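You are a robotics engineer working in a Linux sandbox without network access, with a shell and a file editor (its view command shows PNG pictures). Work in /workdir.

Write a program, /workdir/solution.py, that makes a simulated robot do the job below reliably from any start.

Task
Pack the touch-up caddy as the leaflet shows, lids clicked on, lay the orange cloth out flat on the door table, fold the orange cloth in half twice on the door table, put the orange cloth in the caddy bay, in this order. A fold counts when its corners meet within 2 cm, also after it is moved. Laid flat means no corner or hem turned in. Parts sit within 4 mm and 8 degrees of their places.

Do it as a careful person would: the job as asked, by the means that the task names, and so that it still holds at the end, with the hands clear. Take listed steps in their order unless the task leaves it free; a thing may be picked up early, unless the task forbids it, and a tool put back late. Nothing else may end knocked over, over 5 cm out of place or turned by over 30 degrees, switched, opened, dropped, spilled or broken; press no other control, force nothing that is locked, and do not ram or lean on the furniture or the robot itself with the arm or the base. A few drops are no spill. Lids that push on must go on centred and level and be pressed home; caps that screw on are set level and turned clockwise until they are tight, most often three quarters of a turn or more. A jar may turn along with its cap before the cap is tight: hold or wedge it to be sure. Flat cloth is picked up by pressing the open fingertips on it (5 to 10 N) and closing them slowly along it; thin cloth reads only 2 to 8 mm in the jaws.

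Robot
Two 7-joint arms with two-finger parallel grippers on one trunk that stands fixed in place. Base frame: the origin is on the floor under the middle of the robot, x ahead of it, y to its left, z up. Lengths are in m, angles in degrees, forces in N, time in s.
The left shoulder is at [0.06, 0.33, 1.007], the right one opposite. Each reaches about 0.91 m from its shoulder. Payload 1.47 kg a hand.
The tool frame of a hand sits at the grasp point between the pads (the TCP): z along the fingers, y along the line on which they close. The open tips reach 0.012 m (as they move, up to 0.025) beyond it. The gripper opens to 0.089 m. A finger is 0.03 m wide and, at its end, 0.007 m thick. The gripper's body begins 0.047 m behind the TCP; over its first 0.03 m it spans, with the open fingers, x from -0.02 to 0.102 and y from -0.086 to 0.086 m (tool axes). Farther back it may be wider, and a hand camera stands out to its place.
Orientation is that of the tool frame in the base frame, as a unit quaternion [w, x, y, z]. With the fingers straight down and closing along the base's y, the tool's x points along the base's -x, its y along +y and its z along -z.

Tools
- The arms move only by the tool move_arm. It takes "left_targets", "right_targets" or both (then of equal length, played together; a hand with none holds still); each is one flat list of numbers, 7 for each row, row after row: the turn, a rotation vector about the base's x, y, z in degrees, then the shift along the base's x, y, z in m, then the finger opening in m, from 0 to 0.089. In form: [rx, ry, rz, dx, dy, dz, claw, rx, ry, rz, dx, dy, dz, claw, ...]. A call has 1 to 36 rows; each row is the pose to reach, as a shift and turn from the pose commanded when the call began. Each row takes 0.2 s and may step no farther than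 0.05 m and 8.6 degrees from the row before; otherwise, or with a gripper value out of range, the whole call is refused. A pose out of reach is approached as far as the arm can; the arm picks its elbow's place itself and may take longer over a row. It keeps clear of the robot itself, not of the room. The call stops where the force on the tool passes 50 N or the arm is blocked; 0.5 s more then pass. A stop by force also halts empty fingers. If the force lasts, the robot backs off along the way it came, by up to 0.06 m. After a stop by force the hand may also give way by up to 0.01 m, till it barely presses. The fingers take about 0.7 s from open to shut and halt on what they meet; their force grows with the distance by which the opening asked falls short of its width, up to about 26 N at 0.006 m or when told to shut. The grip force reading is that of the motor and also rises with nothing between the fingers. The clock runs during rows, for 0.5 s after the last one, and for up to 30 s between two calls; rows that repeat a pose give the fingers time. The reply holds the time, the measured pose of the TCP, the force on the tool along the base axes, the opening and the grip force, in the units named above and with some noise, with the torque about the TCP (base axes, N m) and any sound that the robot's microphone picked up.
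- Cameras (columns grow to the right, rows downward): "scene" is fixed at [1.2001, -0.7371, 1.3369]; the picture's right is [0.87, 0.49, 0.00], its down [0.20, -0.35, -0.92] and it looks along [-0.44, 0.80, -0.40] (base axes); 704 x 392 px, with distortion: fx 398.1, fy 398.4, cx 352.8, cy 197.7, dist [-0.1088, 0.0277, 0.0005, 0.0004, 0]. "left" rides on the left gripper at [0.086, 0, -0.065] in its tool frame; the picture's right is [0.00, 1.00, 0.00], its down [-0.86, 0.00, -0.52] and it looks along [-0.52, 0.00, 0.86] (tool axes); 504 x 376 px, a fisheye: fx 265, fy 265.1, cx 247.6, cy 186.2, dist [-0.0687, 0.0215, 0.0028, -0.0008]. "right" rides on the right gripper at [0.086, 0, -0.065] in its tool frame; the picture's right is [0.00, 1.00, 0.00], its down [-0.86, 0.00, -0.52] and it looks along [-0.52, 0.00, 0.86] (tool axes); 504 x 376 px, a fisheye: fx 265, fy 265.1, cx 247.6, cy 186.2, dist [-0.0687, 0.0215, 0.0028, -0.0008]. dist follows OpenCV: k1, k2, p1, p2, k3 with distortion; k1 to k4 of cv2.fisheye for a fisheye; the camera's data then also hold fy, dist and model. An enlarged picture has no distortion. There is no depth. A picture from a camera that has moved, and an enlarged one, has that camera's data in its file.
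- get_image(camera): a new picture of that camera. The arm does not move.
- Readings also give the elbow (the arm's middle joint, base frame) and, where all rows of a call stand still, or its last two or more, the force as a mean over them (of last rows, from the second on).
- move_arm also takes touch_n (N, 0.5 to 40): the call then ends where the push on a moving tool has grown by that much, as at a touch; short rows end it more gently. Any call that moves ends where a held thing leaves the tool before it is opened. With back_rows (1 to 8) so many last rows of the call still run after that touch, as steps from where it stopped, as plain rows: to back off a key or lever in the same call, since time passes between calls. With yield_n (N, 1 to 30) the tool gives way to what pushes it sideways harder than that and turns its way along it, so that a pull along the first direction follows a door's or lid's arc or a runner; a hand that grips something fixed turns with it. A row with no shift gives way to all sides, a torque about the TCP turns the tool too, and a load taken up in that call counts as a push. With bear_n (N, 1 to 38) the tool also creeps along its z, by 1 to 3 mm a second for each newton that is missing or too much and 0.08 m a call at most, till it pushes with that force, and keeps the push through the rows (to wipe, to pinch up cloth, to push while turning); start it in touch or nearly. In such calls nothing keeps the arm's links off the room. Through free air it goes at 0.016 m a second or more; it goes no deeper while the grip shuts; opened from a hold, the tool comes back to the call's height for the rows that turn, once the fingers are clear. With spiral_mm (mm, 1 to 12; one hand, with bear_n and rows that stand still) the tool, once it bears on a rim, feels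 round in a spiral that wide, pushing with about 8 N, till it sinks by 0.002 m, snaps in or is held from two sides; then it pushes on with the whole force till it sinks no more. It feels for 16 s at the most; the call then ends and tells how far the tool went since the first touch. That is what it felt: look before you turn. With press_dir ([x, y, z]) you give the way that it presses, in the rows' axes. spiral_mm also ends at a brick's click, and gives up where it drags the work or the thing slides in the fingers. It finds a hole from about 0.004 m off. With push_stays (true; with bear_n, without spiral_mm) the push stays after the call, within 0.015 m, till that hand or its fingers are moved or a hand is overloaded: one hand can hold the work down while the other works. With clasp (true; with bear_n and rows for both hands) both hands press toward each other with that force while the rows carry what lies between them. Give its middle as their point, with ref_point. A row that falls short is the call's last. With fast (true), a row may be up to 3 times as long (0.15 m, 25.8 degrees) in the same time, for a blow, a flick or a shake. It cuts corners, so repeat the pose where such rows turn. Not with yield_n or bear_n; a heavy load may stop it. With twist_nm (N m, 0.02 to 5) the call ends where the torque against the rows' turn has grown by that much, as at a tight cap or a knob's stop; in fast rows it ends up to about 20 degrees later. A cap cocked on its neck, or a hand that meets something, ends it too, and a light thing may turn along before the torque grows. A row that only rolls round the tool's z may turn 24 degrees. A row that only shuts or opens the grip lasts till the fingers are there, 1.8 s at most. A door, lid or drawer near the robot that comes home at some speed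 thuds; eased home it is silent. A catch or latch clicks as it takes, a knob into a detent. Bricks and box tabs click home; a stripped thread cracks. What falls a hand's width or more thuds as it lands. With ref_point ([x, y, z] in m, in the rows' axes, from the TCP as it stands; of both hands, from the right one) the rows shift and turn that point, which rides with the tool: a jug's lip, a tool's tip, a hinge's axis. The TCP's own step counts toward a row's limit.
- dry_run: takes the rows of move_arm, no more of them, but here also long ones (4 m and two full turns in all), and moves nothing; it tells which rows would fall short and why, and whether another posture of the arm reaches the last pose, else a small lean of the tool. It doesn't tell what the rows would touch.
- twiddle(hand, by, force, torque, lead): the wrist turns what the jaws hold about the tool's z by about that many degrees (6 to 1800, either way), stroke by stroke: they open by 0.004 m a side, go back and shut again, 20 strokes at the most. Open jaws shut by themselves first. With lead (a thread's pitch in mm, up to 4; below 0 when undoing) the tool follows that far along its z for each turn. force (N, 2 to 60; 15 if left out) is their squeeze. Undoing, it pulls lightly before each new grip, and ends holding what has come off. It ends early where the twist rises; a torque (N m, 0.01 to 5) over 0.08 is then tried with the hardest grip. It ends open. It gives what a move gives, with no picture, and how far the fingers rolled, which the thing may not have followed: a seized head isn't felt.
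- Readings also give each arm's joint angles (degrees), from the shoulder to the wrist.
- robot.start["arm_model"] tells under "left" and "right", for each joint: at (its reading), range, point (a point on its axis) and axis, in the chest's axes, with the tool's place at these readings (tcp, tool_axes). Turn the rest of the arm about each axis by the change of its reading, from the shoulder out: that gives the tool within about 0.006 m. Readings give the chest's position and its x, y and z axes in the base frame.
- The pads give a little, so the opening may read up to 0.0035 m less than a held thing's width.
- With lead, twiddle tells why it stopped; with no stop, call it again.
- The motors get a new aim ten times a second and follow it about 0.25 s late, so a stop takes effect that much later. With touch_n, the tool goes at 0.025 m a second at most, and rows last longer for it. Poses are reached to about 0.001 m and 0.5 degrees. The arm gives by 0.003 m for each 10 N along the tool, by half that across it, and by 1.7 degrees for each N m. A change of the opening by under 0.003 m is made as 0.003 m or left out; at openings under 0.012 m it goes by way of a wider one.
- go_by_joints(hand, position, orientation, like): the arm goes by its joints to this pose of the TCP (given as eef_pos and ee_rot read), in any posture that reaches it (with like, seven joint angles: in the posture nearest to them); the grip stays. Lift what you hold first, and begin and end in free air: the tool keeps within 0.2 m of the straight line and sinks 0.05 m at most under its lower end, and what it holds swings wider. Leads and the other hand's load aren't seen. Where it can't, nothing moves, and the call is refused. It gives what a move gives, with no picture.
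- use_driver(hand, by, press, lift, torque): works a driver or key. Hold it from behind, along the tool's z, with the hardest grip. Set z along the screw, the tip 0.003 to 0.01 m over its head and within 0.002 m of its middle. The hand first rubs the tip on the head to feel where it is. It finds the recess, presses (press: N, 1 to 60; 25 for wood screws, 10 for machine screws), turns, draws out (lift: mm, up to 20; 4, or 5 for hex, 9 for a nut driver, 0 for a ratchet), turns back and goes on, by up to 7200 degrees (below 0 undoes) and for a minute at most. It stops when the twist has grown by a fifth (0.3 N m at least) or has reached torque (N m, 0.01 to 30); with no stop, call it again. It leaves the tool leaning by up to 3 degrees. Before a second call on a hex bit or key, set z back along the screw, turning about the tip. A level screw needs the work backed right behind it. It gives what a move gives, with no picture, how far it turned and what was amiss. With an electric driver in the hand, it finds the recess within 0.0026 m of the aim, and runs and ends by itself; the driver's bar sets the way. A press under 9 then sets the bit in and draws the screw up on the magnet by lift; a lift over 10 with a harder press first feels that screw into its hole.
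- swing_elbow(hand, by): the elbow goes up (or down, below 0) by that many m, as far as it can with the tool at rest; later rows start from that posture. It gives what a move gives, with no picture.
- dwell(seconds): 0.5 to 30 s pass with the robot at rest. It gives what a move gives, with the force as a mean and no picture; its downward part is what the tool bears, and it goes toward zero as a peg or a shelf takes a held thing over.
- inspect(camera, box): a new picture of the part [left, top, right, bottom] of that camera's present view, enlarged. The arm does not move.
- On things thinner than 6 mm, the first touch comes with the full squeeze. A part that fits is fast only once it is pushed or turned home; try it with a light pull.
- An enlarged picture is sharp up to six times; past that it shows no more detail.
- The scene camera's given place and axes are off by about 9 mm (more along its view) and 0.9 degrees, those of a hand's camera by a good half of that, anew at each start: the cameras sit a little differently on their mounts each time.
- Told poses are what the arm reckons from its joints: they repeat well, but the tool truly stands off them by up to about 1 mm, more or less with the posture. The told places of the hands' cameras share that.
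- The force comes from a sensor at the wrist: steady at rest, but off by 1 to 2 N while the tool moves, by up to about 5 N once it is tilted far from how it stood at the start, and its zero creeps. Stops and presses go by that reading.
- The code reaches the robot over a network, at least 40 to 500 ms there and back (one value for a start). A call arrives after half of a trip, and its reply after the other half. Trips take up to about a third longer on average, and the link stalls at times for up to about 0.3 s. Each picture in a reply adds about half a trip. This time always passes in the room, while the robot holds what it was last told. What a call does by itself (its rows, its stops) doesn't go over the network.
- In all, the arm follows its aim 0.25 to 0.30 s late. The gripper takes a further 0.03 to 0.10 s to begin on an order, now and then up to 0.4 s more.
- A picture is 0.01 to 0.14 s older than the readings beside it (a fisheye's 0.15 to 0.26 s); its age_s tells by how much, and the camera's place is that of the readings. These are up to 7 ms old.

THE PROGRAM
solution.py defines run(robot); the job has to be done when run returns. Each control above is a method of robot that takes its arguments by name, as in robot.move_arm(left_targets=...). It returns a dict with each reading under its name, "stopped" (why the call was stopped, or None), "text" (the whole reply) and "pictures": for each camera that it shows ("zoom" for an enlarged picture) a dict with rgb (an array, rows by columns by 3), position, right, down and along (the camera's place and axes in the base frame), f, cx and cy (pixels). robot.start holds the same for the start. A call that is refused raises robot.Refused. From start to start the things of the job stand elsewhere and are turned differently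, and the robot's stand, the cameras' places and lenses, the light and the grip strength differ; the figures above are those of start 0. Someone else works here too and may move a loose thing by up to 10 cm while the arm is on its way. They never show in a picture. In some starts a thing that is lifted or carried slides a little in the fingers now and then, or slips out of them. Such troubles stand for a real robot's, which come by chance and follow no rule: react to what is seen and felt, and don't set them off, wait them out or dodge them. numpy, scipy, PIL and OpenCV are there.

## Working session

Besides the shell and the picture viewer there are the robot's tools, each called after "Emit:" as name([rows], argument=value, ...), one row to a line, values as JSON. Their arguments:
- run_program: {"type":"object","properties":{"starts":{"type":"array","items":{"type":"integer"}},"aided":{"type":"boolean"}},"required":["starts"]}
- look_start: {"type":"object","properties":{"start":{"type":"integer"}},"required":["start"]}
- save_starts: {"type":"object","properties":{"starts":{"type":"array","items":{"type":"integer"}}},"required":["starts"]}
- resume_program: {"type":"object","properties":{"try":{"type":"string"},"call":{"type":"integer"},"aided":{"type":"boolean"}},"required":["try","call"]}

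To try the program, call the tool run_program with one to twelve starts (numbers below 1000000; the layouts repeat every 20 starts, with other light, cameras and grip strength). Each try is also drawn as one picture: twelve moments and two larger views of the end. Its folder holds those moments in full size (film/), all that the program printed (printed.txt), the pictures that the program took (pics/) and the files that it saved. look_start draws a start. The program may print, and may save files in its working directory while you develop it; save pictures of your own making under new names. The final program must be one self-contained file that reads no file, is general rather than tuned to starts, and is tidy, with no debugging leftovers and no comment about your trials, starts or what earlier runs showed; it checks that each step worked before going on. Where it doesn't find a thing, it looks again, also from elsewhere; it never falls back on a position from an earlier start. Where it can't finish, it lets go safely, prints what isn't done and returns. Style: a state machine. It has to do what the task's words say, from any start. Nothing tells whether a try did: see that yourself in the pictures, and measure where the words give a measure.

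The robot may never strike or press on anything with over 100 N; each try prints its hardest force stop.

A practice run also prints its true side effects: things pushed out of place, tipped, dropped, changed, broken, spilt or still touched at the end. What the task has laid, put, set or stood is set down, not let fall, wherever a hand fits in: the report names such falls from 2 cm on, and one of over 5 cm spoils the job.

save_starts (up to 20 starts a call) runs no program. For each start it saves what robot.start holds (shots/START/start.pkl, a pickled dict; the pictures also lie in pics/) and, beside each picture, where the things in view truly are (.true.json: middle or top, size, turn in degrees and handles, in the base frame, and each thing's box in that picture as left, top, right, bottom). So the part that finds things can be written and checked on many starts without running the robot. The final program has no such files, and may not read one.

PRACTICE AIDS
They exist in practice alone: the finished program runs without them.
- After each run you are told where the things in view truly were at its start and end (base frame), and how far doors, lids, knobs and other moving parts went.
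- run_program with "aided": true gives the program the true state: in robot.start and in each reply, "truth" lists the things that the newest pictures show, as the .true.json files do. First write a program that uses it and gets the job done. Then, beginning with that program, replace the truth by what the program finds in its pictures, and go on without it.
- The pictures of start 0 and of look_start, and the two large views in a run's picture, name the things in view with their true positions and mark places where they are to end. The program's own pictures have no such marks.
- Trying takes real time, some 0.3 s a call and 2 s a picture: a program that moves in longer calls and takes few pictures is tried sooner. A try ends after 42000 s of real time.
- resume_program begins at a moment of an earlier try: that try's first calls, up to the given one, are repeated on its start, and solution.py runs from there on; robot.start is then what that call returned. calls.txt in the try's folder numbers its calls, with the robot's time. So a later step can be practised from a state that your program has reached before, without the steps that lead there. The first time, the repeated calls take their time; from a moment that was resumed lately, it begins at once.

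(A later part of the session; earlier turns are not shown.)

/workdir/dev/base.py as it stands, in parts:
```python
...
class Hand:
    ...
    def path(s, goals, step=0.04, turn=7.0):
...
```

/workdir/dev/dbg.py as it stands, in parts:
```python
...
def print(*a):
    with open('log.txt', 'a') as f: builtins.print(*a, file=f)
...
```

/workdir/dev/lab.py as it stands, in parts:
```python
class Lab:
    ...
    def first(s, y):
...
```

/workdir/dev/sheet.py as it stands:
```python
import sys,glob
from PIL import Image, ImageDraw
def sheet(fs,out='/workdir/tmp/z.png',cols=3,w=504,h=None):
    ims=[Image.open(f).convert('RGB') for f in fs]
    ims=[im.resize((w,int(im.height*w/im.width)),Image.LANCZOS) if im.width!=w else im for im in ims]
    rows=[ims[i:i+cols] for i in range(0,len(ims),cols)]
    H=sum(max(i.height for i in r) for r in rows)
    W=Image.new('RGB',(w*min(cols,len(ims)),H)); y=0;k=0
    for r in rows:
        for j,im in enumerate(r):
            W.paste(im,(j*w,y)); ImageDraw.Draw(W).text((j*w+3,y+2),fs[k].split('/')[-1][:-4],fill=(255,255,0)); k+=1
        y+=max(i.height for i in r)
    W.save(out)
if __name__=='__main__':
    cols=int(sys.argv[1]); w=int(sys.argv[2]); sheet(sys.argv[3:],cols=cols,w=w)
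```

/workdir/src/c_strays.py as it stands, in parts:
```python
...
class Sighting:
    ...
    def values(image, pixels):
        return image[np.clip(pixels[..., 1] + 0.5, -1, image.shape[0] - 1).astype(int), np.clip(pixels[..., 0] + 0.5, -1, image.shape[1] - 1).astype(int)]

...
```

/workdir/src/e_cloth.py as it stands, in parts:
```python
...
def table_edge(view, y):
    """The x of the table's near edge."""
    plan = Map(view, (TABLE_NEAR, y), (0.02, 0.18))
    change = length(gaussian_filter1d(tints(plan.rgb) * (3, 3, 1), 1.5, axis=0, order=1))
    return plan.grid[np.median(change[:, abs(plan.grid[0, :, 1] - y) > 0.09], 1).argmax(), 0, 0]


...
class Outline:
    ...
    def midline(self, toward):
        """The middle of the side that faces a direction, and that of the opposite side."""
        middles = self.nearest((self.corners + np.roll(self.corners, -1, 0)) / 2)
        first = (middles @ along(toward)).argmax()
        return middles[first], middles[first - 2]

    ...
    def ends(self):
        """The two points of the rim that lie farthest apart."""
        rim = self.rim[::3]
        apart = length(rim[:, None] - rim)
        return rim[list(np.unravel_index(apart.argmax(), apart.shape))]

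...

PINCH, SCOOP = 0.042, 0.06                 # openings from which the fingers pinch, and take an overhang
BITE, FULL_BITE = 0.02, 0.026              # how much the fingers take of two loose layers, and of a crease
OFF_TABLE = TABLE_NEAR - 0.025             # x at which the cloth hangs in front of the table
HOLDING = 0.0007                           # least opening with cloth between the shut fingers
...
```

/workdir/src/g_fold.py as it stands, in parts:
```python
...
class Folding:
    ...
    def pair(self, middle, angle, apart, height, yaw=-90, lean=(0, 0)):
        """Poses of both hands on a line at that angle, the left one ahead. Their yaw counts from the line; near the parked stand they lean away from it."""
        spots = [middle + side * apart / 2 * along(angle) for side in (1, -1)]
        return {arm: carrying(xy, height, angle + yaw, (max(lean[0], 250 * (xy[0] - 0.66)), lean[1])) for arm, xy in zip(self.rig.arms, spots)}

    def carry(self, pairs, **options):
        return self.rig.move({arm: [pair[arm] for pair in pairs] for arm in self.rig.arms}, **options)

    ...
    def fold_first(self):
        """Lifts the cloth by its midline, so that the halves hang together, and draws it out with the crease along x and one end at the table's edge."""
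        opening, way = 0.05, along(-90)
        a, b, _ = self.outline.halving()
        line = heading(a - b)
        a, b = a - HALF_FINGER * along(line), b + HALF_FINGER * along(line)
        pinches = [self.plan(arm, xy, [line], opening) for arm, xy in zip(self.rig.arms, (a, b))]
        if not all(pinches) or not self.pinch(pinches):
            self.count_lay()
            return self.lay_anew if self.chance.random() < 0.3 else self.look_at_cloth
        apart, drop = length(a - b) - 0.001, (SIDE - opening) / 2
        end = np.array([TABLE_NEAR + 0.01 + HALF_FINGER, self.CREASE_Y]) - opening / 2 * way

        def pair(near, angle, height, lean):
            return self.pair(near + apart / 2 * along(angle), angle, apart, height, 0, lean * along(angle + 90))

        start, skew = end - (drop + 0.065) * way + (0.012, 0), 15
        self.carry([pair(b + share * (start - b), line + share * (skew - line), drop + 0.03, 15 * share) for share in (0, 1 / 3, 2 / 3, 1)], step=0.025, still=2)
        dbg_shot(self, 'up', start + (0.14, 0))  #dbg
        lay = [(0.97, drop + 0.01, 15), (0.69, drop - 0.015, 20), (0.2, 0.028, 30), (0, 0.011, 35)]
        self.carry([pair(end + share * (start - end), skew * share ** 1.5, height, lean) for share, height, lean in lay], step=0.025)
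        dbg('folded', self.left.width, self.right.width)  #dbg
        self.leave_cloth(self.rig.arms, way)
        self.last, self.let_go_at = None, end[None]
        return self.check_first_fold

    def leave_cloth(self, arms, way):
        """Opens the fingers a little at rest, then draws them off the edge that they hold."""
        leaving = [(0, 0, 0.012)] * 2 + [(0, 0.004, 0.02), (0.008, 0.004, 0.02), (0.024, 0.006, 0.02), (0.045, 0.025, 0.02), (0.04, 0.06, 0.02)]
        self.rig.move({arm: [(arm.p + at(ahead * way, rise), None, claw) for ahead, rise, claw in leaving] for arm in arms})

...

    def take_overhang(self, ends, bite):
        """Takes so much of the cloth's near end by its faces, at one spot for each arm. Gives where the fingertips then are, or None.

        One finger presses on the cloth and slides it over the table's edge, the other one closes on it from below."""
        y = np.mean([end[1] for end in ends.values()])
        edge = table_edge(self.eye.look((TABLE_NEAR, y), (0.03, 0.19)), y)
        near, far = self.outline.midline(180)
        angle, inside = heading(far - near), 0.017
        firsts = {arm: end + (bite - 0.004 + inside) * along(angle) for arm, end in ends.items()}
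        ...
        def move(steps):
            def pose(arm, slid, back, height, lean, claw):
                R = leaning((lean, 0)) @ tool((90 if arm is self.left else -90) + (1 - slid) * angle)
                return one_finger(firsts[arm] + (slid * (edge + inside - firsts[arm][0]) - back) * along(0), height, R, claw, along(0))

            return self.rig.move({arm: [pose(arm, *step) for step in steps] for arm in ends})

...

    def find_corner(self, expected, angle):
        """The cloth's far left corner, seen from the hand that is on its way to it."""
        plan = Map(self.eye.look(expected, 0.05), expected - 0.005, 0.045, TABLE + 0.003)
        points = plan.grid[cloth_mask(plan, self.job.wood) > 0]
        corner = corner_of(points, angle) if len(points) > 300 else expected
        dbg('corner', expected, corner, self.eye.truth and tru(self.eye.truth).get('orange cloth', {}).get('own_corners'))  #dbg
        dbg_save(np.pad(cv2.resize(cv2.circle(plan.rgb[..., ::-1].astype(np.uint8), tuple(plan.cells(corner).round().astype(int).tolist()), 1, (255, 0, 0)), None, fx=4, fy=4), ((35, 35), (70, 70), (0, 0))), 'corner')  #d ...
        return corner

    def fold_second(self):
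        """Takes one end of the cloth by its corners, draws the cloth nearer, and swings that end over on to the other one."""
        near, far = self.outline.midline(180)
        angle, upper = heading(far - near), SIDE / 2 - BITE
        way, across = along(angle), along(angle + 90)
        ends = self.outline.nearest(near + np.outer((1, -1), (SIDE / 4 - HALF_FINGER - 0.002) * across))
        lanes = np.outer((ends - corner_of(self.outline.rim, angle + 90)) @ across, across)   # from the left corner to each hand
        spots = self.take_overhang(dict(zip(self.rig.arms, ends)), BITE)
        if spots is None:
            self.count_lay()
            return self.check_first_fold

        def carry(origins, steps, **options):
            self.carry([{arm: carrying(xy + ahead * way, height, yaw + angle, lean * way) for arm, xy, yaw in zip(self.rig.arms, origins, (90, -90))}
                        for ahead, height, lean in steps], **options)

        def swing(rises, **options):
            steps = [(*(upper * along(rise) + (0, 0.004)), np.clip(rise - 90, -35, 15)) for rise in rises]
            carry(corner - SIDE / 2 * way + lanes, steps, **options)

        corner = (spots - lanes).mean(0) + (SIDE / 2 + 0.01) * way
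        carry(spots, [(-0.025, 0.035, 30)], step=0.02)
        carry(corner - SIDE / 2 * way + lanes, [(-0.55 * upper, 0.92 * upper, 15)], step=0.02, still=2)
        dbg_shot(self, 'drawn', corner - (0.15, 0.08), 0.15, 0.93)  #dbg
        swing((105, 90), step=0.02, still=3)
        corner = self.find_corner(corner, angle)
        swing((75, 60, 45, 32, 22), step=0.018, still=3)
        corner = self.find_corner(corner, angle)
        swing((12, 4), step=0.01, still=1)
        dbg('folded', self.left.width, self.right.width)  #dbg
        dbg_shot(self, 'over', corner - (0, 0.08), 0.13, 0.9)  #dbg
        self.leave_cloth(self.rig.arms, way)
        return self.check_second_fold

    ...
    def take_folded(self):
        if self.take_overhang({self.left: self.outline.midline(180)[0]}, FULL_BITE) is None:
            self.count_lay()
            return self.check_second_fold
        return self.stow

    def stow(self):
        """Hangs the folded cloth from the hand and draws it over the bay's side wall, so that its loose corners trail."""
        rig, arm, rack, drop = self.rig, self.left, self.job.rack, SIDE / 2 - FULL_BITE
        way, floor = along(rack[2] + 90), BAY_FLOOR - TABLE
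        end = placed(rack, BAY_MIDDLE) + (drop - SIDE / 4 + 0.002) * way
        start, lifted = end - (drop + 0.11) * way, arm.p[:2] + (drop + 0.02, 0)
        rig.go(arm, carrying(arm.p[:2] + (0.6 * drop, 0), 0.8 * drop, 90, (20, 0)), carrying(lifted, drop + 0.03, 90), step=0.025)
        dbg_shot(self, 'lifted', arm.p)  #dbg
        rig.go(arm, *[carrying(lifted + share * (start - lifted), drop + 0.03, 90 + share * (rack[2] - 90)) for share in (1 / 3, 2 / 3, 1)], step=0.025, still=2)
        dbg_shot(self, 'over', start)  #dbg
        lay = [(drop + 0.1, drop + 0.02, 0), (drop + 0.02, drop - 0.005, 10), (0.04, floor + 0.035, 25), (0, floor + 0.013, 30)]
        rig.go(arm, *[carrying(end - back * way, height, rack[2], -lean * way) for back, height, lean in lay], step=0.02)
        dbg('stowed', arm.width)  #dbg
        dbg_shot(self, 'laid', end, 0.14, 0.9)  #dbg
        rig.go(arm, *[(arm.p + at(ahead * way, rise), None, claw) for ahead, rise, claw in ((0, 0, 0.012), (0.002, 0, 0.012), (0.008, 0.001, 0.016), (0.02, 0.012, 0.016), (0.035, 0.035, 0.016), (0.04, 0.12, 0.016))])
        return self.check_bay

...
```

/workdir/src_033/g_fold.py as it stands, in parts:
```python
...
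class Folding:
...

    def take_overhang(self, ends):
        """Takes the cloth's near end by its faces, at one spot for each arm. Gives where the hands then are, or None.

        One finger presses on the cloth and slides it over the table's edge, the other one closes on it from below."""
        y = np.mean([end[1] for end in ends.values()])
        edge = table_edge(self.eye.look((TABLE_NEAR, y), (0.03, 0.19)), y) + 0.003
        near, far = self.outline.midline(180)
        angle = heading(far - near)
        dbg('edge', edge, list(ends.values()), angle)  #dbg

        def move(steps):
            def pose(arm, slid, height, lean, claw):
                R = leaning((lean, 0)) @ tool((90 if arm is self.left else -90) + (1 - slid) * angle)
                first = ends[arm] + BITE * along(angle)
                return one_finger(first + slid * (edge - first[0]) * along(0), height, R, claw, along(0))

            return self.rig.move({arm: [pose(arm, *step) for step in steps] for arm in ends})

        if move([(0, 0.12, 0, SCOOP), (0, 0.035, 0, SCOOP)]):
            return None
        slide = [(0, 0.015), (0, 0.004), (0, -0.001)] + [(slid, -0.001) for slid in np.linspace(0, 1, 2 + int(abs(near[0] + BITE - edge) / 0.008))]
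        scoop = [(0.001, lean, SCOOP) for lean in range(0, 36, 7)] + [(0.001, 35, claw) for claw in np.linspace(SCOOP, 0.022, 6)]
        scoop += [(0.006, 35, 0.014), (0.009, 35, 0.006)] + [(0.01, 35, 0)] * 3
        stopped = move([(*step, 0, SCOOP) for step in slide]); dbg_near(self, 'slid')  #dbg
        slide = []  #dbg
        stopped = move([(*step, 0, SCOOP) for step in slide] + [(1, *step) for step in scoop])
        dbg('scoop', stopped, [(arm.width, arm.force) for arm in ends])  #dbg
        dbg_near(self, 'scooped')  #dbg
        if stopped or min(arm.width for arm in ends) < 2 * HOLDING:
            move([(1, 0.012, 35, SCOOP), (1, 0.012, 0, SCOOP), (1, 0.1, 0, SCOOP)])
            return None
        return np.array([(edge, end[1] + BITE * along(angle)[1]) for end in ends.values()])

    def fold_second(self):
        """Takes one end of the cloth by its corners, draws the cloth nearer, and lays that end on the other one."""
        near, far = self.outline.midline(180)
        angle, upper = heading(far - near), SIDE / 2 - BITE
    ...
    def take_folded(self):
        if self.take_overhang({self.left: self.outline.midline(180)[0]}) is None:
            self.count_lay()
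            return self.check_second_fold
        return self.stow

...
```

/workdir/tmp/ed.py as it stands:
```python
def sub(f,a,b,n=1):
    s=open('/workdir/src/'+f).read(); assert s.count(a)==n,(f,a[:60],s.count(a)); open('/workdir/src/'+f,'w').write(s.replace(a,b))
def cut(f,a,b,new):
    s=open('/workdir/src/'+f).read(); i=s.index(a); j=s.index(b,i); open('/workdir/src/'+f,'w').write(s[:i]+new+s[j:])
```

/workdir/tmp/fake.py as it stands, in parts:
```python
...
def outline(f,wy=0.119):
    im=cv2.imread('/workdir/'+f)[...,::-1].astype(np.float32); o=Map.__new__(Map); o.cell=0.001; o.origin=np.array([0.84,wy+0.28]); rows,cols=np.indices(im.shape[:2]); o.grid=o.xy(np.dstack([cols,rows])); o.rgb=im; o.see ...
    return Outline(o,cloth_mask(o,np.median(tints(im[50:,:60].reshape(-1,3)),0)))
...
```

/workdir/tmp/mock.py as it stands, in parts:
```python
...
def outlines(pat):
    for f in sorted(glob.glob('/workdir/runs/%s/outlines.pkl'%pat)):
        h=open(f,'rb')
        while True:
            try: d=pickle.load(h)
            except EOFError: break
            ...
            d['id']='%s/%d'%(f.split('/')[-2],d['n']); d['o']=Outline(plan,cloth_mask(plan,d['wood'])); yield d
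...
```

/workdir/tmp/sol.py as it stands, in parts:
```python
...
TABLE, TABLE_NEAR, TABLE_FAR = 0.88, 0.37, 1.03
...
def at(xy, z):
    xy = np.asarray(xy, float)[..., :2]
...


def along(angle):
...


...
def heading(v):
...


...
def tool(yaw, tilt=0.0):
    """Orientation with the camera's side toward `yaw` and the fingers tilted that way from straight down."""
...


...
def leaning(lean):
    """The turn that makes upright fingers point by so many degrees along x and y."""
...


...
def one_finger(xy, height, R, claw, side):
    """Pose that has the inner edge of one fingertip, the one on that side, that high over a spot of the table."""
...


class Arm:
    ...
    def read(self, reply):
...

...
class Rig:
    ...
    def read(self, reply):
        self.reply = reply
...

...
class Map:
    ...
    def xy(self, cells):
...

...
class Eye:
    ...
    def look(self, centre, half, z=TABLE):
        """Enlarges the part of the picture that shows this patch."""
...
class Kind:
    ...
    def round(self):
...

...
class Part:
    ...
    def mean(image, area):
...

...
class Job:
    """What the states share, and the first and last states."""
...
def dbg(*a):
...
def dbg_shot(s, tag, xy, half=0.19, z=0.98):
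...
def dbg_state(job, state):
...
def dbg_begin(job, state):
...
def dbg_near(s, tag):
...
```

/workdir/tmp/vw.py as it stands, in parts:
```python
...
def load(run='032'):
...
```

View /workdir/tmp/z.png

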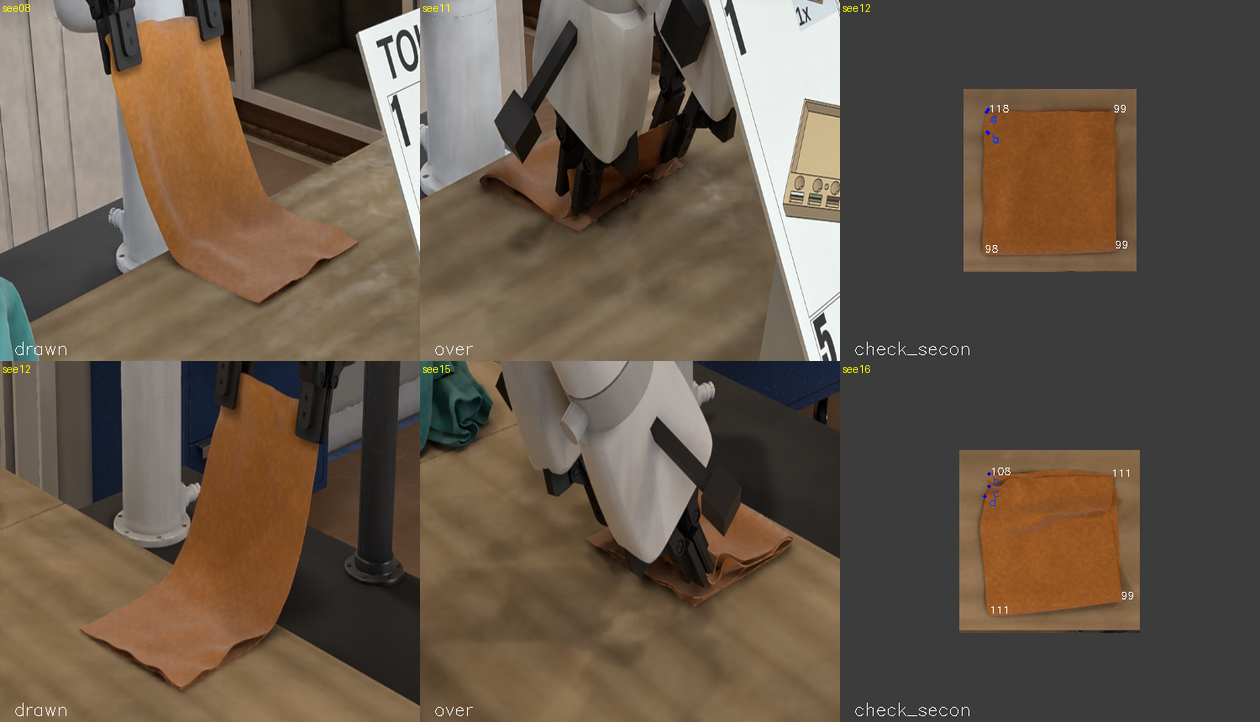

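```bash
cd /workdir; cp -r src src_034; cat tmp/ed.py; cat > dev/res.py <<'E'
# res.py RUN START TIME: constants for a resume harness -> dev/r.py
import sys,re,pickle,numpy as np
R=f'/workdir/runs/{sys.argv[1]}_start{sys.argv[2]}'; L=open(R+'/log.txt').read().split('\n')
num=lambda s:[float(v) for v in s.split()]
rack,mount=[num(g) for g in re.findall(r'\[([^\]]*)\]',[l for l in L if l.startswith('rack [')][0])]
stands=[num(re.search(r'\[([^\]]*)\]',l)[1]) for l in L if l.startswith('stand [')]
wood=pickle.load(open(R+'/outlines.pkl','rb'))['wood'].tolist()
parked=[s for s in stands if s[0]>.85] or [[.925,stands[0][1]+.015,0]]
open('/workdir/dev/r.py','w').write(f'RES=dict(rack={rack},mount={mount},wood={wood},home={stands[0]},pose={parked[0]})\n')
print(open('/workdir/dev/r.py').read())
E
cat > dev/x15.py <<'E'
import traceback, time
def run(robot):
    t0 = time.time(); job = Job(robot); dbg_begin(job, None); F = job.folding
    job.rack, job.eye.mount, job.wood, job.standing.home, job.standing.pose = (np.array(RES[k]) for k in ('rack', 'mount', 'wood', 'home', 'pose'))
    for arm in job.rig.arms:
        if arm.width < 0.02: arm.claw = 0
    state = getattr(F, FIRST)
    while state and state.__name__ not in STOP:
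        dbg_state(job, state)
        if state.__name__ == 'stow': job.rack = np.array([0.68, F.y + 0.16, 0.0])
        state = state()
    dbg('END', state and state.__name__, round((time.time() - t0) / 60))
E
python dev/res.py 034 200
cat > tmp/e.py <<'E'
import sys; sys.path.insert(0,'/workdir/tmp')
from ed import *
G='/workdir/src/g_fold.py'
cut(G,"    def take_overhang(self, ends, bite):","    def find_corner(",'''    def take_overhang(self, ends):
        """Takes the cloth's near end by its faces, at one spot for each arm. Gives where the fingertips then are, or None.

        The front finger slides the cloth over the table's edge; the rear one lifts the overhang from below, and the front one closes on it."""
        y = np.mean([end[1] for end in ends.values()])
        edge = table_edge(self.eye.look((TABLE_NEAR, y), (0.03, 0.19)), y)
        near, far = self.outline.midline(180)
        angle, inside, overhang = heading(far - near), 0.012, BITE - 0.002
        firsts = {arm: end + (overhang + inside) * along(angle) for arm, end in ends.items()}
        dbg('edge', edge, list(ends.values()), angle)  #dbg

        def facing(arm, skew, lean):
            return leaning((lean, 0)) @ tool((90 if arm is self.left else -90) + skew)

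        def front(slid, height):
            return {arm: one_finger(xy + (slid * (edge + inside - xy[0]), 0), height, facing(arm, (1 - slid) * angle, 0), SCOOP, along(0)) for arm, xy in firsts.items()}

        def rear(ahead, height, claw):
            return {arm: one_finger((edge + ahead, xy[1]), height, facing(arm, 0, 35), claw, along(180)) for arm, xy in firsts.items()}

        if self.carry([front(0, 0.12), front(0, 0.035)]):
            return None
        slide = [front(0, 0.015), front(0, 0.005), *[front(slid, -0.001) for slid in np.linspace(0, 1, 2 + int(abs(near[0] + overhang - edge) / 0.008))]]
        stopped = self.carry([*slide, front(1, -0.001), front(1, 0.011), rear(-0.004, -0.033, SCOOP)], still=1)
        dbg_near(self, 'slid')  #dbg
        stopped = stopped or self.carry([rear(-0.004, 0.005, SCOOP), rear(0.003, 0.005, SCOOP)], step=0.008)
        dbg_near(self, 'risen')  #dbg
        stopped = stopped or self.carry([rear(0.003, 0.005, claw) for claw in np.linspace(SCOOP, 0, 10)], still=3)
        dbg('scoop', stopped, [(arm.width, arm.force) for arm in ends])  #dbg
        dbg_near(self, 'scooped')  #dbg
        if stopped or not all(2 * HOLDING < arm.width < 0.009 for arm in ends):
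            self.carry([rear(0.003, 0.008, 0.03), rear(-0.03, 0.008, 0.03), rear(-0.03, 0.1, 0.03)])
            return None
        return np.array([(edge + 0.003, first[1]) for first in firsts.values()])

''')
sub(G,"        return self.rig.move({arm: [pair[arm] for pair in pairs] for arm in self.rig.arms}, **options)","        return self.rig.move({arm: [pair[arm] for pair in pairs] for arm in pairs[0]}, **options)")
sub(G,"dict(zip(self.rig.arms, ends)), BITE)","dict(zip(self.rig.arms, ends)))")
sub(G,"self.outline.midline(180)[0]}, FULL_BITE)","self.outline.midline(180)[0]})")
sub(G,"SIDE / 2 - FULL_BITE","SIDE / 2 - BITE")
sub(G,"steps = [(*(upper * along(rise) + (0, 0.004)), np.clip(rise - 90, -35, 15)) for rise in rises]",
 "steps = [(*((upper - np.interp(rise, *V['slack'])) * along(rise) + (0, 0.004)), np.clip(rise - 90, -35, 15)) for rise in rises]")
sub(G,"swing((12, 4), step=0.01, still=1)","swing((12, 5), step=0.01, still=1)")
sub(G,"""        self.leave_cloth(self.rig.arms, way)
        return self.check_second_fold""","""        self.rig.move({arm: [(None, None, 0.02)] for arm in self.rig.arms}, still=2)
        dbg_shot(self, 'opened', corner - (0, 0.08), 0.13, 0.9)  #dbg
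        self.rig.move({arm: [(arm.p + at(ahead * way + side * aside * across, rise), None) for ahead, aside, rise in V['leave']] for arm, side in zip(self.rig.arms, (1, -1))}, step=0.012)
        return self.check_second_fold""")
E_='/workdir/src/e_cloth.py'
sub(E_,"PINCH, SCOOP = 0.042, 0.06 ","PINCH, SCOOP = 0.042, 0.075")
sub(E_,"BITE, FULL_BITE = 0.02, 0.026              # how much the fingers take of two loose layers, and of a crease","BITE = 0.022                               # how much of an overhang the fingers take")
E
python tmp/e.py
cat > dev/p.py <<'E'
FIRST='check_first_fold'; STOP=('take_folded','look_at_cloth')
V=dict(slack=((5,22,60,90,105),(2,10,14,8,0)), leave=[(0,0.035,0.002),(0,0.04,0.06)])
V['slack']=(V['slack'][0],np.array(V['slack'][1])/1e3)
E
./mk.sh dev/r.py dev/x15.py dev/p.py
```

```text
def sub(f,a,b,n=1):
    s=open('/workdir/src/'+f).read(); assert s.count(a)==n,(f,a[:60],s.count(a)); open('/workdir/src/'+f,'w').write(s.replace(a,b))
def cut(f,a,b,new):
    s=open('/workdir/src/'+f).read(); i=s.index(a); j=s.index(b,i); open('/workdir/src/'+f,'w').write(s[:i]+new+s[j:])
RES=dict(rack=[0.655, 0.681, 0.037],mount=[-0.001, 0.001, 0.007, 0.004, 0.003, 0.002],wood=[0.25324487686157227, 0.2905585765838623, 4.462410926818848],home=[0.494, 0.073, 0.0],pose=[0.922, 0.088, -0.5])

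Traceback (most recent call last):
  File "/workdir/tmp/e.py", line 4, in <module>
    cut(G,"    def take_overhang(self, ends, bite):","    def find_corner(",'''    def take_overhang(self, ends):
    ~~~^^^^^^^^^^^^^^^^^^^^^^^^^^^^^^^^^^^^^^^^^^^^^^^^^^^^^^^^^^^^^^^^^^^^^^^^^^^^^^^^^^^^^^^^^^^^^^^^^^^^^^^^^^
            """Takes the cloth's near end by its faces, at one spot for each arm. Gives where the fingertips then are, or None.
            ^^^^^^^^^^^^^^^^^^^^^^^^^^^^^^^^^^^^^^^^^^^^^^^^^^^^^^^^^^^^^^^^^^^^^^^^^^^^^^^^^^^^^^^^^^^^^^^^^^^^^^^^^^^^^^^^^^^
    ...<32 lines>...
    
    
    ''')
    ^^^^
  File "/workdir/tmp/ed.py", line 4, in cut
    s=open('/workdir/src/'+f).read(); i=s.index(a); j=s.index(b,i); open('/workdir/src/'+f,'w').write(s[:i]+new+s[j:])
      ~~~~^^^^^^^^^^^^^^^^^^^
FileNotFoundError: [Errno 2] No such file or directory: '/workdir/src//workdir/src/g_fold.py'
```

Emit:
resume_program(try="034_start200", call=63, aided=true)

```text
start 200: the program ran to its end; ended at 202 s after 27 calls; force stops 0; side effects: none; picture: runs/035_start200/film.png
truly, at the start (base frame, m): white touch-up jar middle [0.47, 0.748, 0.906], turned 90.0 degrees; white wax stick middle [0.59, 0.68, 0.892], turned 90.0 degrees; sage touch-up jar middle [0.47, 0.612, 0.906], turned 90.0 degrees; sage wax stick middle [0.59, 0.748, 0.892], turned 90.0 degrees; walnut touch-up jar middle [0.47, 0.68, 0.906], turned 90.0 degrees; walnut wax stick middle [0.59, 0.612, 0.892], turned 90.0 degrees; stain marker middle [0.5, 0.646, 0.921], turned 90.0 degrees; jar lid middle [0.53, 0.612, 0.891], turned 90.0 degrees; jar lid middle [0.53, 0.68, 0.891], turned 90.0 degrees; jar lid middle [0.53, 0.748, 0.891], turned 90.0 degrees; orange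 cloth middle [0.712, 0.401, 0.9], its own corners [[0.725, 0.372, 0.881], [0.796, 0.436, 0.882], [0.734, 0.47, 0.916], [0.613, 0.295, 0.881]], 27% lying open; door table top [0.7, 0.5, 0.88], turned 90.0 degrees; caddy bay top [0.53, 0.68, 0.885], turned 90.0 degrees; leaflet middle [0.491, 0.071, 1.013], turned 90.0 degrees; teal t-shirt middle [0.556, -0.252, 0.918], its own corners (two of the hem, then the upper outer ends) [[0.637, -0.264, 0.882], [0.548, -0.279, 0.881], [0.537, -0.152, 0.881], [0.61, -0.327, 0.882]], the middle of its top edge [0.468, -0.192, 0.882], 16% lying open
truly, at the end (base frame, m): white touch-up jar middle [0.47, 0.748, 0.906], turned 90.0 degrees; white wax stick middle [0.59, 0.68, 0.892], turned 90.0 degrees; sage touch-up jar middle [0.47, 0.612, 0.906], turned 90.0 degrees; sage wax stick middle [0.59, 0.748, 0.892], turned 90.0 degrees; walnut touch-up jar middle [0.47, 0.68, 0.906], turned 90.0 degrees; walnut wax stick middle [0.59, 0.612, 0.892], turned 90.0 degrees; stain marker middle [0.5, 0.646, 0.921], turned 90.0 degrees; jar lid middle [0.53, 0.612, 0.891], turned 90.0 degrees; jar lid middle [0.53, 0.68, 0.891], turned 90.0 degrees; jar lid middle [0.53, 0.748, 0.891], turned 90.0 degrees; orange cloth middle [0.467, 0.169, 0.883], its own corners [[0.523, 0.244, 0.881], [0.525, 0.244, 0.881], [0.555, 0.242, 0.881], [0.547, 0.231, 0.885]], 27% lying open; door table top [0.7, 0.5, 0.88], turned 90.0 degrees; caddy bay top [0.53, 0.68, 0.885], turned 90.0 degrees; teal t-shirt middle [0.556, -0.252, 0.918], its own corners (two of the hem, then the upper outer ends) [[0.637, -0.264, 0.882], [0.548, -0.279, 0.881], [0.537, -0.152, 0.881], [0.61, -0.327, 0.882]], the middle of its top edge [0.468, -0.192, 0.882], 16%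 lying open
```

```bash
cd /workdir; sed -i "s#/workdir/src/g_fold.py#g_fold.py#; s#/workdir/src/e_cloth.py#e_cloth.py#" tmp/e.py && python tmp/e.py && ./mk.sh dev/r.py dev/x15.py dev/p.py && echo built; cat > tmp/fl.py <<'E'
import re,sys,numpy as np,pickle
for s in sys.argv[2:]:
    R=f'/workdir/runs/{sys.argv[1]}_start{s}'; print('==',s); O={}
    try:
        h=open(R+'/outlines.pkl','rb')
        while True: d=pickle.load(h); O[d['n']]=d['C']
    except (EOFError,OSError): pass
    on=True; prev=None
    f=lambda C:' | '.join('%d %d %d'%tuple(c) for c in ((C-(0,0,.88))*1e3).round())
    for l in open(R+'/log.txt'):
        if l.startswith('> fold_first'): on=True; print('flat'.ljust(26),f(prev)) if prev is not None else 0
        if l.startswith(('> look_at','> find_heap')): on=False
        m=re.search(r'\[\[.*\]\]',l)
        if l.startswith('SEE'): prev=C=O[int(l.split()[1])]; tag=l.split()[1]+' '+l.split()[2]+' S=%d'%(np.linalg.norm(C[:,None]-C,axis=2).max()*1e3)
        elif m and l.startswith(('SHOT','NEAR','corner')): C=np.array(eval(m[0])); tag=l[:m.start()].replace('SHOT ','').replace('NEAR ','').replace('0.00','')[:26]
        else:
            if on and l.startswith(('  !move','END','ERROR')): print(l.strip()[:200])
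            continue
        if on: print(tag.ljust(26),f(C))
E
python tmp/fl.py 035 200; tail -1 runs/035_start200/log.txt
```

```text
built
== 200
0 check_first_fold S=315   691 241 1 | 693 241 2 | 378 242 1 | 379 240 1
1 slid                     672 240 1 | 673 240 2 | 360 242 9 | 360 239 -2
2 scooped                  652 235 1 | 653 235 2 | 359 242 32 | 367 226 20
3 drawn 23 23              523 244 1 | 524 244 2 | 306 241 153 | 309 225 139
corner [0.543 0.244] [0.52 523 244 1 | 524 244 2 | 388 242 169 | 387 226 155
corner [0.525 0.245] [0.52 523 244 1 | 524 244 2 | 512 244 77 | 504 228 67
6 over 23 23               523 244 1 | 525 243 3 | 521 245 37 | 513 229 27
7 check_second_fold S=32   523 244 1 | 525 244 1 | 555 242 1 | 547 231 5
END take_folded 5
END take_folded 5
```

Emit:
resume_program(try="034_start200", call=63, aided=true)

```text
start 200: the program ran to its end; ended at 207 s after 32 calls; force stops 0; side effects: none; picture: runs/036_start200/film.png
truly, at the start (base frame, m): white touch-up jar middle [0.47, 0.748, 0.906], turned 90.0 degrees; white wax stick middle [0.59, 0.68, 0.892], turned 90.0 degrees; sage touch-up jar middle [0.47, 0.612, 0.906], turned 90.0 degrees; sage wax stick middle [0.59, 0.748, 0.892], turned 90.0 degrees; walnut touch-up jar middle [0.47, 0.68, 0.906], turned 90.0 degrees; walnut wax stick middle [0.59, 0.612, 0.892], turned 90.0 degrees; stain marker middle [0.5, 0.646, 0.921], turned 90.0 degrees; jar lid middle [0.53, 0.612, 0.891], turned 90.0 degrees; jar lid middle [0.53, 0.68, 0.891], turned 90.0 degrees; jar lid middle [0.53, 0.748, 0.891], turned 90.0 degrees; orange cloth middle [0.712, 0.401, 0.9], its own corners [[0.725, 0.372, 0.881], [0.796, 0.436, 0.882], [0.734, 0.47, 0.916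], [0.613, 0.295, 0.881]], 27% lying open; door table top [0.7, 0.5, 0.88], turned 90.0 degrees; caddy bay top [0.53, 0.68, 0.885], turned 90.0 degrees; leaflet middle [0.491, 0.071, 1.013], turned 90.0 degrees; teal t-shirt middle [0.556, -0.252, 0.918], its own corners (two of the hem, then the upper outer ends) [[0.637, -0.264, 0.882], [0.548, -0.279, 0.881], [0.537, -0.152, 0.881], [0.61, -0.327, 0.882]], the middle of its top edge [0.468, -0.192, 0.882], 16% lying open
truly, at the end (base frame, m): white touch-up jar middle [0.47, 0.748, 0.906], turned 90.0 degrees; white wax stick middle [0.59, 0.68, 0.892], turned 90.0 degrees; sage touch-up jar middle [0.47, 0.612, 0.906], turned 90.0 degrees; sage wax stick middle [0.59, 0.748, 0.892], turned 90.0 degrees; walnut touch-up jar middle [0.47, 0.68, 0.906], turned 90.0 degrees; walnut wax stick middle [0.59, 0.612, 0.892], turned 90.0 degrees; stain marker middle [0.5, 0.646, 0.921], turned 90.0 degrees; jar lid middle [0.53, 0.612, 0.891], turned 90.0 degrees; jar lid middle [0.53, 0.68, 0.891], turned 90.0 degrees; jar lid middle [0.53, 0.748, 0.891], turned 90.0 degrees; orange cloth middle [0.465, 0.165, 0.883], its own corners [[0.538, 0.239, 0.881], [0.54, 0.239, 0.882], [0.54, 0.241, 0.883], [0.536, 0.238, 0.884]], 27% lying open; door table top [0.7, 0.5, 0.88], turned 90.0 degrees; caddy bay top [0.53, 0.68, 0.885], turned 90.0 degrees; teal t-shirt middle [0.556, -0.252, 0.918], its own corners (two of the hem, then the upper outer ends) [[0.637, -0.264, 0.882], [0.548, -0.279, 0.881], [0.537, -0.152, 0.881], [0.61, -0.327, 0.882]], the middle of its top edge [0.468, -0.192, 0.882], 16% lying open
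```

```bash
cd /workdir; python tmp/fl.py 036 200; python dev/sheet.py 4 330 runs/036_start200/see0[1-3].png runs/036_start200/see0[789].png
```

```text
== 200
0 check_first_fold S=315   691 241 1 | 693 241 2 | 378 242 1 | 379 240 1
1 slid                     666 240 1 | 667 240 2 | 353 243 -5 | 356 240 -9
2 risen                    666 240 1 | 668 240 2 | 364 241 21 | 365 238 18
3 scooped                  665 238 1 | 666 238 2 | 363 241 22 | 364 238 19
4 drawn 21 21              538 239 1 | 539 239 2 | 305 241 141 | 305 238 138
corner [0.537 0.244] [0.53 538 239 1 | 539 239 2 | 382 241 147 | 382 238 146
corner [0.539 0.241] [0.53 538 239 1 | 539 239 2 | 508 239 64 | 507 236 64
7 over 21 21               538 239 1 | 540 239 2 | 525 240 29 | 525 237 29
8 opened 0.02 0.02         538 239 1 | 540 239 2 | 531 239 25 | 529 236 23
9 check_second_fold S=5    538 239 1 | 540 239 2 | 540 241 3 | 536 238 4
END take_folded 11
```

View /workdir/tmp/z.png

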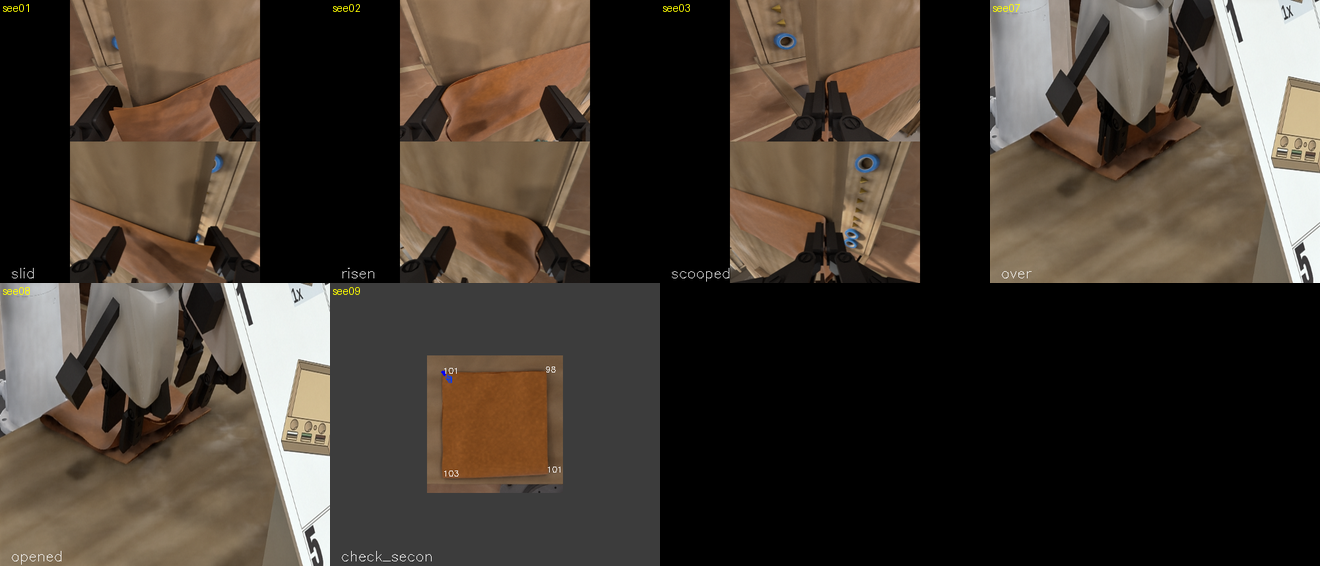

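```bash
cd /workdir; (python tmp/fl.py 033 113 114 119; python tmp/fl.py 034 202 204 206 209 213 215 216) | grep -E "==|check_second|check_bay" | cut -c1-110 | grep -B1 -E "check_bay" | grep -v "^--"; grep -n -B3 -A3 "65\b" runs/034_start202/log.txt | grep -E "move|force" | cut -c1-330 | head; grep -E "stopped|force on" runs/034_start202/joints.txt | grep -v TOUCH | cut -c1-330 | head -3
```

```text
19 check_second_fold S=23  555 233 2 | 574 232 1 | 564 229 5 | 552 240 1
25 check_bay S=17          627 207 2 | 632 197 1 | 630 199 5 | 635 214 1
14 check_second_fold S=16  542 249 4 | 546 249 1 | 547 249 1 | 558 247 1
20 check_bay S=10          612 618 9 | 608 616 6 | 609 613 6 | 609 608 7
13 check_second_fold S=15  556 240 1 | 557 239 3 | 568 234 1 | 567 233 10
19 check_bay S=16          614 616 6 | 607 613 6 | 611 600 6 | 612 610 7
21 check_second_fold S=30  533 254 1 | 530 251 2 | 560 246 3 | 533 241 16
27 check_bay S=161         657 247 1 | 499 216 9 | 525 193 1 | 640 247 15
15 check_second_fold S=29  557 235 6 | 541 234 17 | 532 240 1 | 529 243 1
21 check_bay S=38          623 199 4 | 625 211 13 | 641 233 1 | 632 223 1
18 check_second_fold S=34  564 242 1 | 537 233 20 | 536 246 1 | 533 246 2
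24 check_bay S=40          645 597 6 | 642 633 25 | 649 634 6 | 644 629 6
15 check_second_fold S=29  538 244 1 | 538 243 3 | 567 241 1 | 558 232 4
21 check_bay S=41          636 237 1 | 626 230 3 | 628 196 1 | 617 205 2
33 check_second_fold S=33  559 246 4 | 531 247 1 | 534 246 1 | 564 243 5
39 check_bay S=70          633 201 3 | 594 258 1 | 608 240 11 | 632 199 3
119:  !move 453.3 {'left': array([-19.,   6., -29.])} ['row 4 (left hand): the force on the tool passed its limit at 65 N (the readings are from after the stop); the commanded pose is now the measured one']
120:pinch stopped in row 4 (left hand): the force on the tool passed its limit at 65 N (the readings are from after the stop); the commanded pose is now the measured one [([0.481, 0.145], 70, 0, 0.0347)]
453.3 lay_anew ('l', array([0.482, 0.144, 0.905]), [22, 2, 1, 125, 0, 53, 94]) ['row 4 (left hand): the force on the tool passed its limit at 65 N (the readings are from after the stop); the commanded pose is now the measured one']
```

```bash
cd /workdir; cat src/d_stand.py | sed -n 1,48p | grep -A12 "def gusset_hold"; for s in 200 202 204 206 209 210 212 216; do echo "== $s"; grep " slide " runs/034_start$s/joints.txt | head -5 | sed 's/array//; s/ slide (.r., //' | awk 'NR==1||NR==3||NR==5' | cut -c1-90; done; grep -h "elbow right" runs/034_start2*/log.txt | head -8
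```

```text
def gusset_hold(pose, back=0.0):
    """Pose of the right hand at the gusset on its side, or that far back from it."""
    R = tool(pose[2], 60)
    return at(placed(pose, GUSSET), TABLE + 0.06) - back * R[:, 2], R
== 200
53.1([ 0.435, -0.054,  0.94 ]), [-32, -51, 76, 155, -36, -3, 94]) 
59.5([ 0.866, -0.037,  0.94 ]), [-146, -61, 155, 58, -30, 12, 59]) 
65.0([ 0.55 , -0.19 ,  1.149]), [-127, 17, 152, 113, -24, 56, 32]) 
== 202
67.8([ 0.444, -0.092,  0.94 ]), [-33, -51, 73, 158, -38, -3, 95]) 
72.9([ 0.867, -0.084,  0.94 ]), [-150, -56, 157, 65, -39, 6, 63]) 
77.9([ 0.55 , -0.235,  1.149]), [-132, 20, 151, 115, -23, 55, 27]) 
== 204
73.1([ 0.458, -0.043,  0.939]), [-40, -50, 79, 151, -40, -7, 96]) 
78.9([ 0.866, -0.025,  0.94 ]), [-147, -62, 156, 56, -32, 13, 60]) 
84.1([ 0.55 , -0.181,  1.151]), [-125, 17, 151, 112, -25, 56, 35]) 
== 206
73.3([ 0.449, -0.048,  0.94 ]), [-38, -52, 77, 154, -37, -10, 92]) 
79.0([ 0.866, -0.032,  0.94 ]), [-146, -61, 155, 57, -32, 12, 61]) 
84.1([ 0.551, -0.187,  1.152]), [-126, 17, 151, 112, -24, 56, 33]) 
== 209
72.6([ 0.484, -0.144,  0.94 ]), [-52, -51, 75, 162, -32, -28, 77]) 
77.5([ 0.867, -0.129,  0.94 ]), [-152, -54, 155, 71, -39, 0, 62]) 
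83.1([ 0.551, -0.281,  1.15 ]), [-136, 23, 150, 117, -22, 54, 22]) 
== 210
43.6([ 0.428, -0.055,  0.94 ]), [-29, -49, 75, 155, -36, 2, 96]) 
49.4([ 0.867, -0.042,  0.94 ]), [-146, -60, 155, 60, -32, 10, 60]) 
55.1([ 0.55 , -0.196,  1.15 ]), [-128, 17, 152, 113, -23, 56, 32]) 
== 212
69.9([ 0.487, -0.1  ,  0.94 ]), [-49, -53, 77, 154, -40, -17, 92]) 
75.4([ 0.866, -0.085,  0.941]), [-150, -56, 157, 66, -40, 6, 64]) 
79.5([ 0.549, -0.238,  1.15 ]), [-130, 22, 150, 116, -24, 55, 27]) 
== 216
83.0([ 0.439, -0.036,  0.94 ]), [-33, -46, 80, 148, -41, 10, 103]) 
89.6([ 0.866, -0.029,  0.94 ]), [-147, -61, 156, 57, -31, 12, 59]) 
95.2([ 0.551, -0.187,  1.148]), [-126, 17, 151, 113, -24, 56, 33]) 
  elbow right [81.7, -62.7, -31.7, 125.9, -53.7, 91.8, 49.8]
  elbow right [-36.1, -51.3, 24.7, 130.1, 28.5, 69.3, -18.4]
  elbow right [-36.6, -51.5, 24.9, 130.1, 28.8, 69.6, -18.6]
  elbow right [-98.2, 63.3, 148.4, 126.3, -54.0, 91.8, 50.2]
  elbow right [-31.4, -49.9, 22.8, 130.4, 24.7, 67.6, -15.0]
  elbow right [144.4, 51.3, -155.4, 130.5, 27.9, 68.9, -18.1]
  elbow right [38.6, -50.0, -22.2, 130.4, -28.5, 69.5, 23.0]
  elbow right [-117.1, 59.6, 149.6, 128.2, -45.3, 81.9, 37.3]
```

```bash
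cd /workdir; awk '/FLIP/{exit} {print}' runs/034_start213/log.txt | grep -vE "find|held False|seated" | cut -c1-170 | sed -n 3,60p | grep -nE -B3 -A3 "rack \[ *-?[0-9]{2}\.|GONE|CARRY|PUT|nudge" | head -50; awk '/FLIP/{f=1} f' runs/034_start213/log.txt | awk '/== lid black 561/{f=1} f' | grep -E "==|PUT|EXAM|set down|thumb|PACKED" | cut -c1-170 | head -24
```

```text
16-   rack [ 0.158 -0.252  0.042] 0.95
17-== jar sage 102.7
18-   at [0.471 0.612 0.097] room 0.0063 0 3 0.0 15 ([0.47, 0.612, 0.906], 90.0, 0)
19:   PUT DOWN 0.0301
20-   set down (array([0.589, 0.614, 0.931]), array([15.,  3.]), array([64.056, 65.452, 26.849])) False
21-  elbow left [-69.8, 7.7, 25.1, 78.2, 14.3, 77.4, -46.5]
22-  -> [-57.8, 7.3, 11.5, 78.0, 16.5, 77.9, -47.7]
== lid black 561.0
   PUT DOWN 0.0358
   set down (array([0.575, 0.633, 0.913]), array([15.,  6.]), array([ 0.932, -0.061,  0.835])) True
   EXAMINED lid black [0.578 0.634 0.891] [0. 0. 1.] loose ([0.578, 0.634, 0.891], 28.0, 180)
== lid black 646.1
   PUT DOWN 0.0365
   set down (array([0.574, 0.632, 0.911]), array([15.,  6.]), array([ 0.267,  0.576, -0.359])) True
== STRAY lid black 713.1 [-90. -24.] 0.037 0.049 62.0
   set down (array([0.512, 0.69 , 0.911]), array([-15.,  62.]), array([-1.075,  0.168, -1.415])) True
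   EXAMINED lid black [0.537 0.691 0.904] [ 0.985 -0.151  0.077] stray ([0.536, 0.691, 0.904], 74.0, 90)
== STRAY lid black 747.8 [141.268  42.   ] 0.037 0.054982011525804064 -24.0
   set down (array([0.542, 0.68 , 0.913]), array([120., -24.]), array([-0.1  , -0.066,  4.218])) True
   EXAMINED lid black [0.541 0.673 0.891] [0. 0. 1.] loose ([0.541, 0.673, 0.891], -9.0, 0)
== lid black 784.9
   thumb 24 4.0 [ 0.623 -0.253  0.919] [-4.7 -1.6 23.7] ['heard: snap']
== marker walnut 812.6
PACKED [] 64
```

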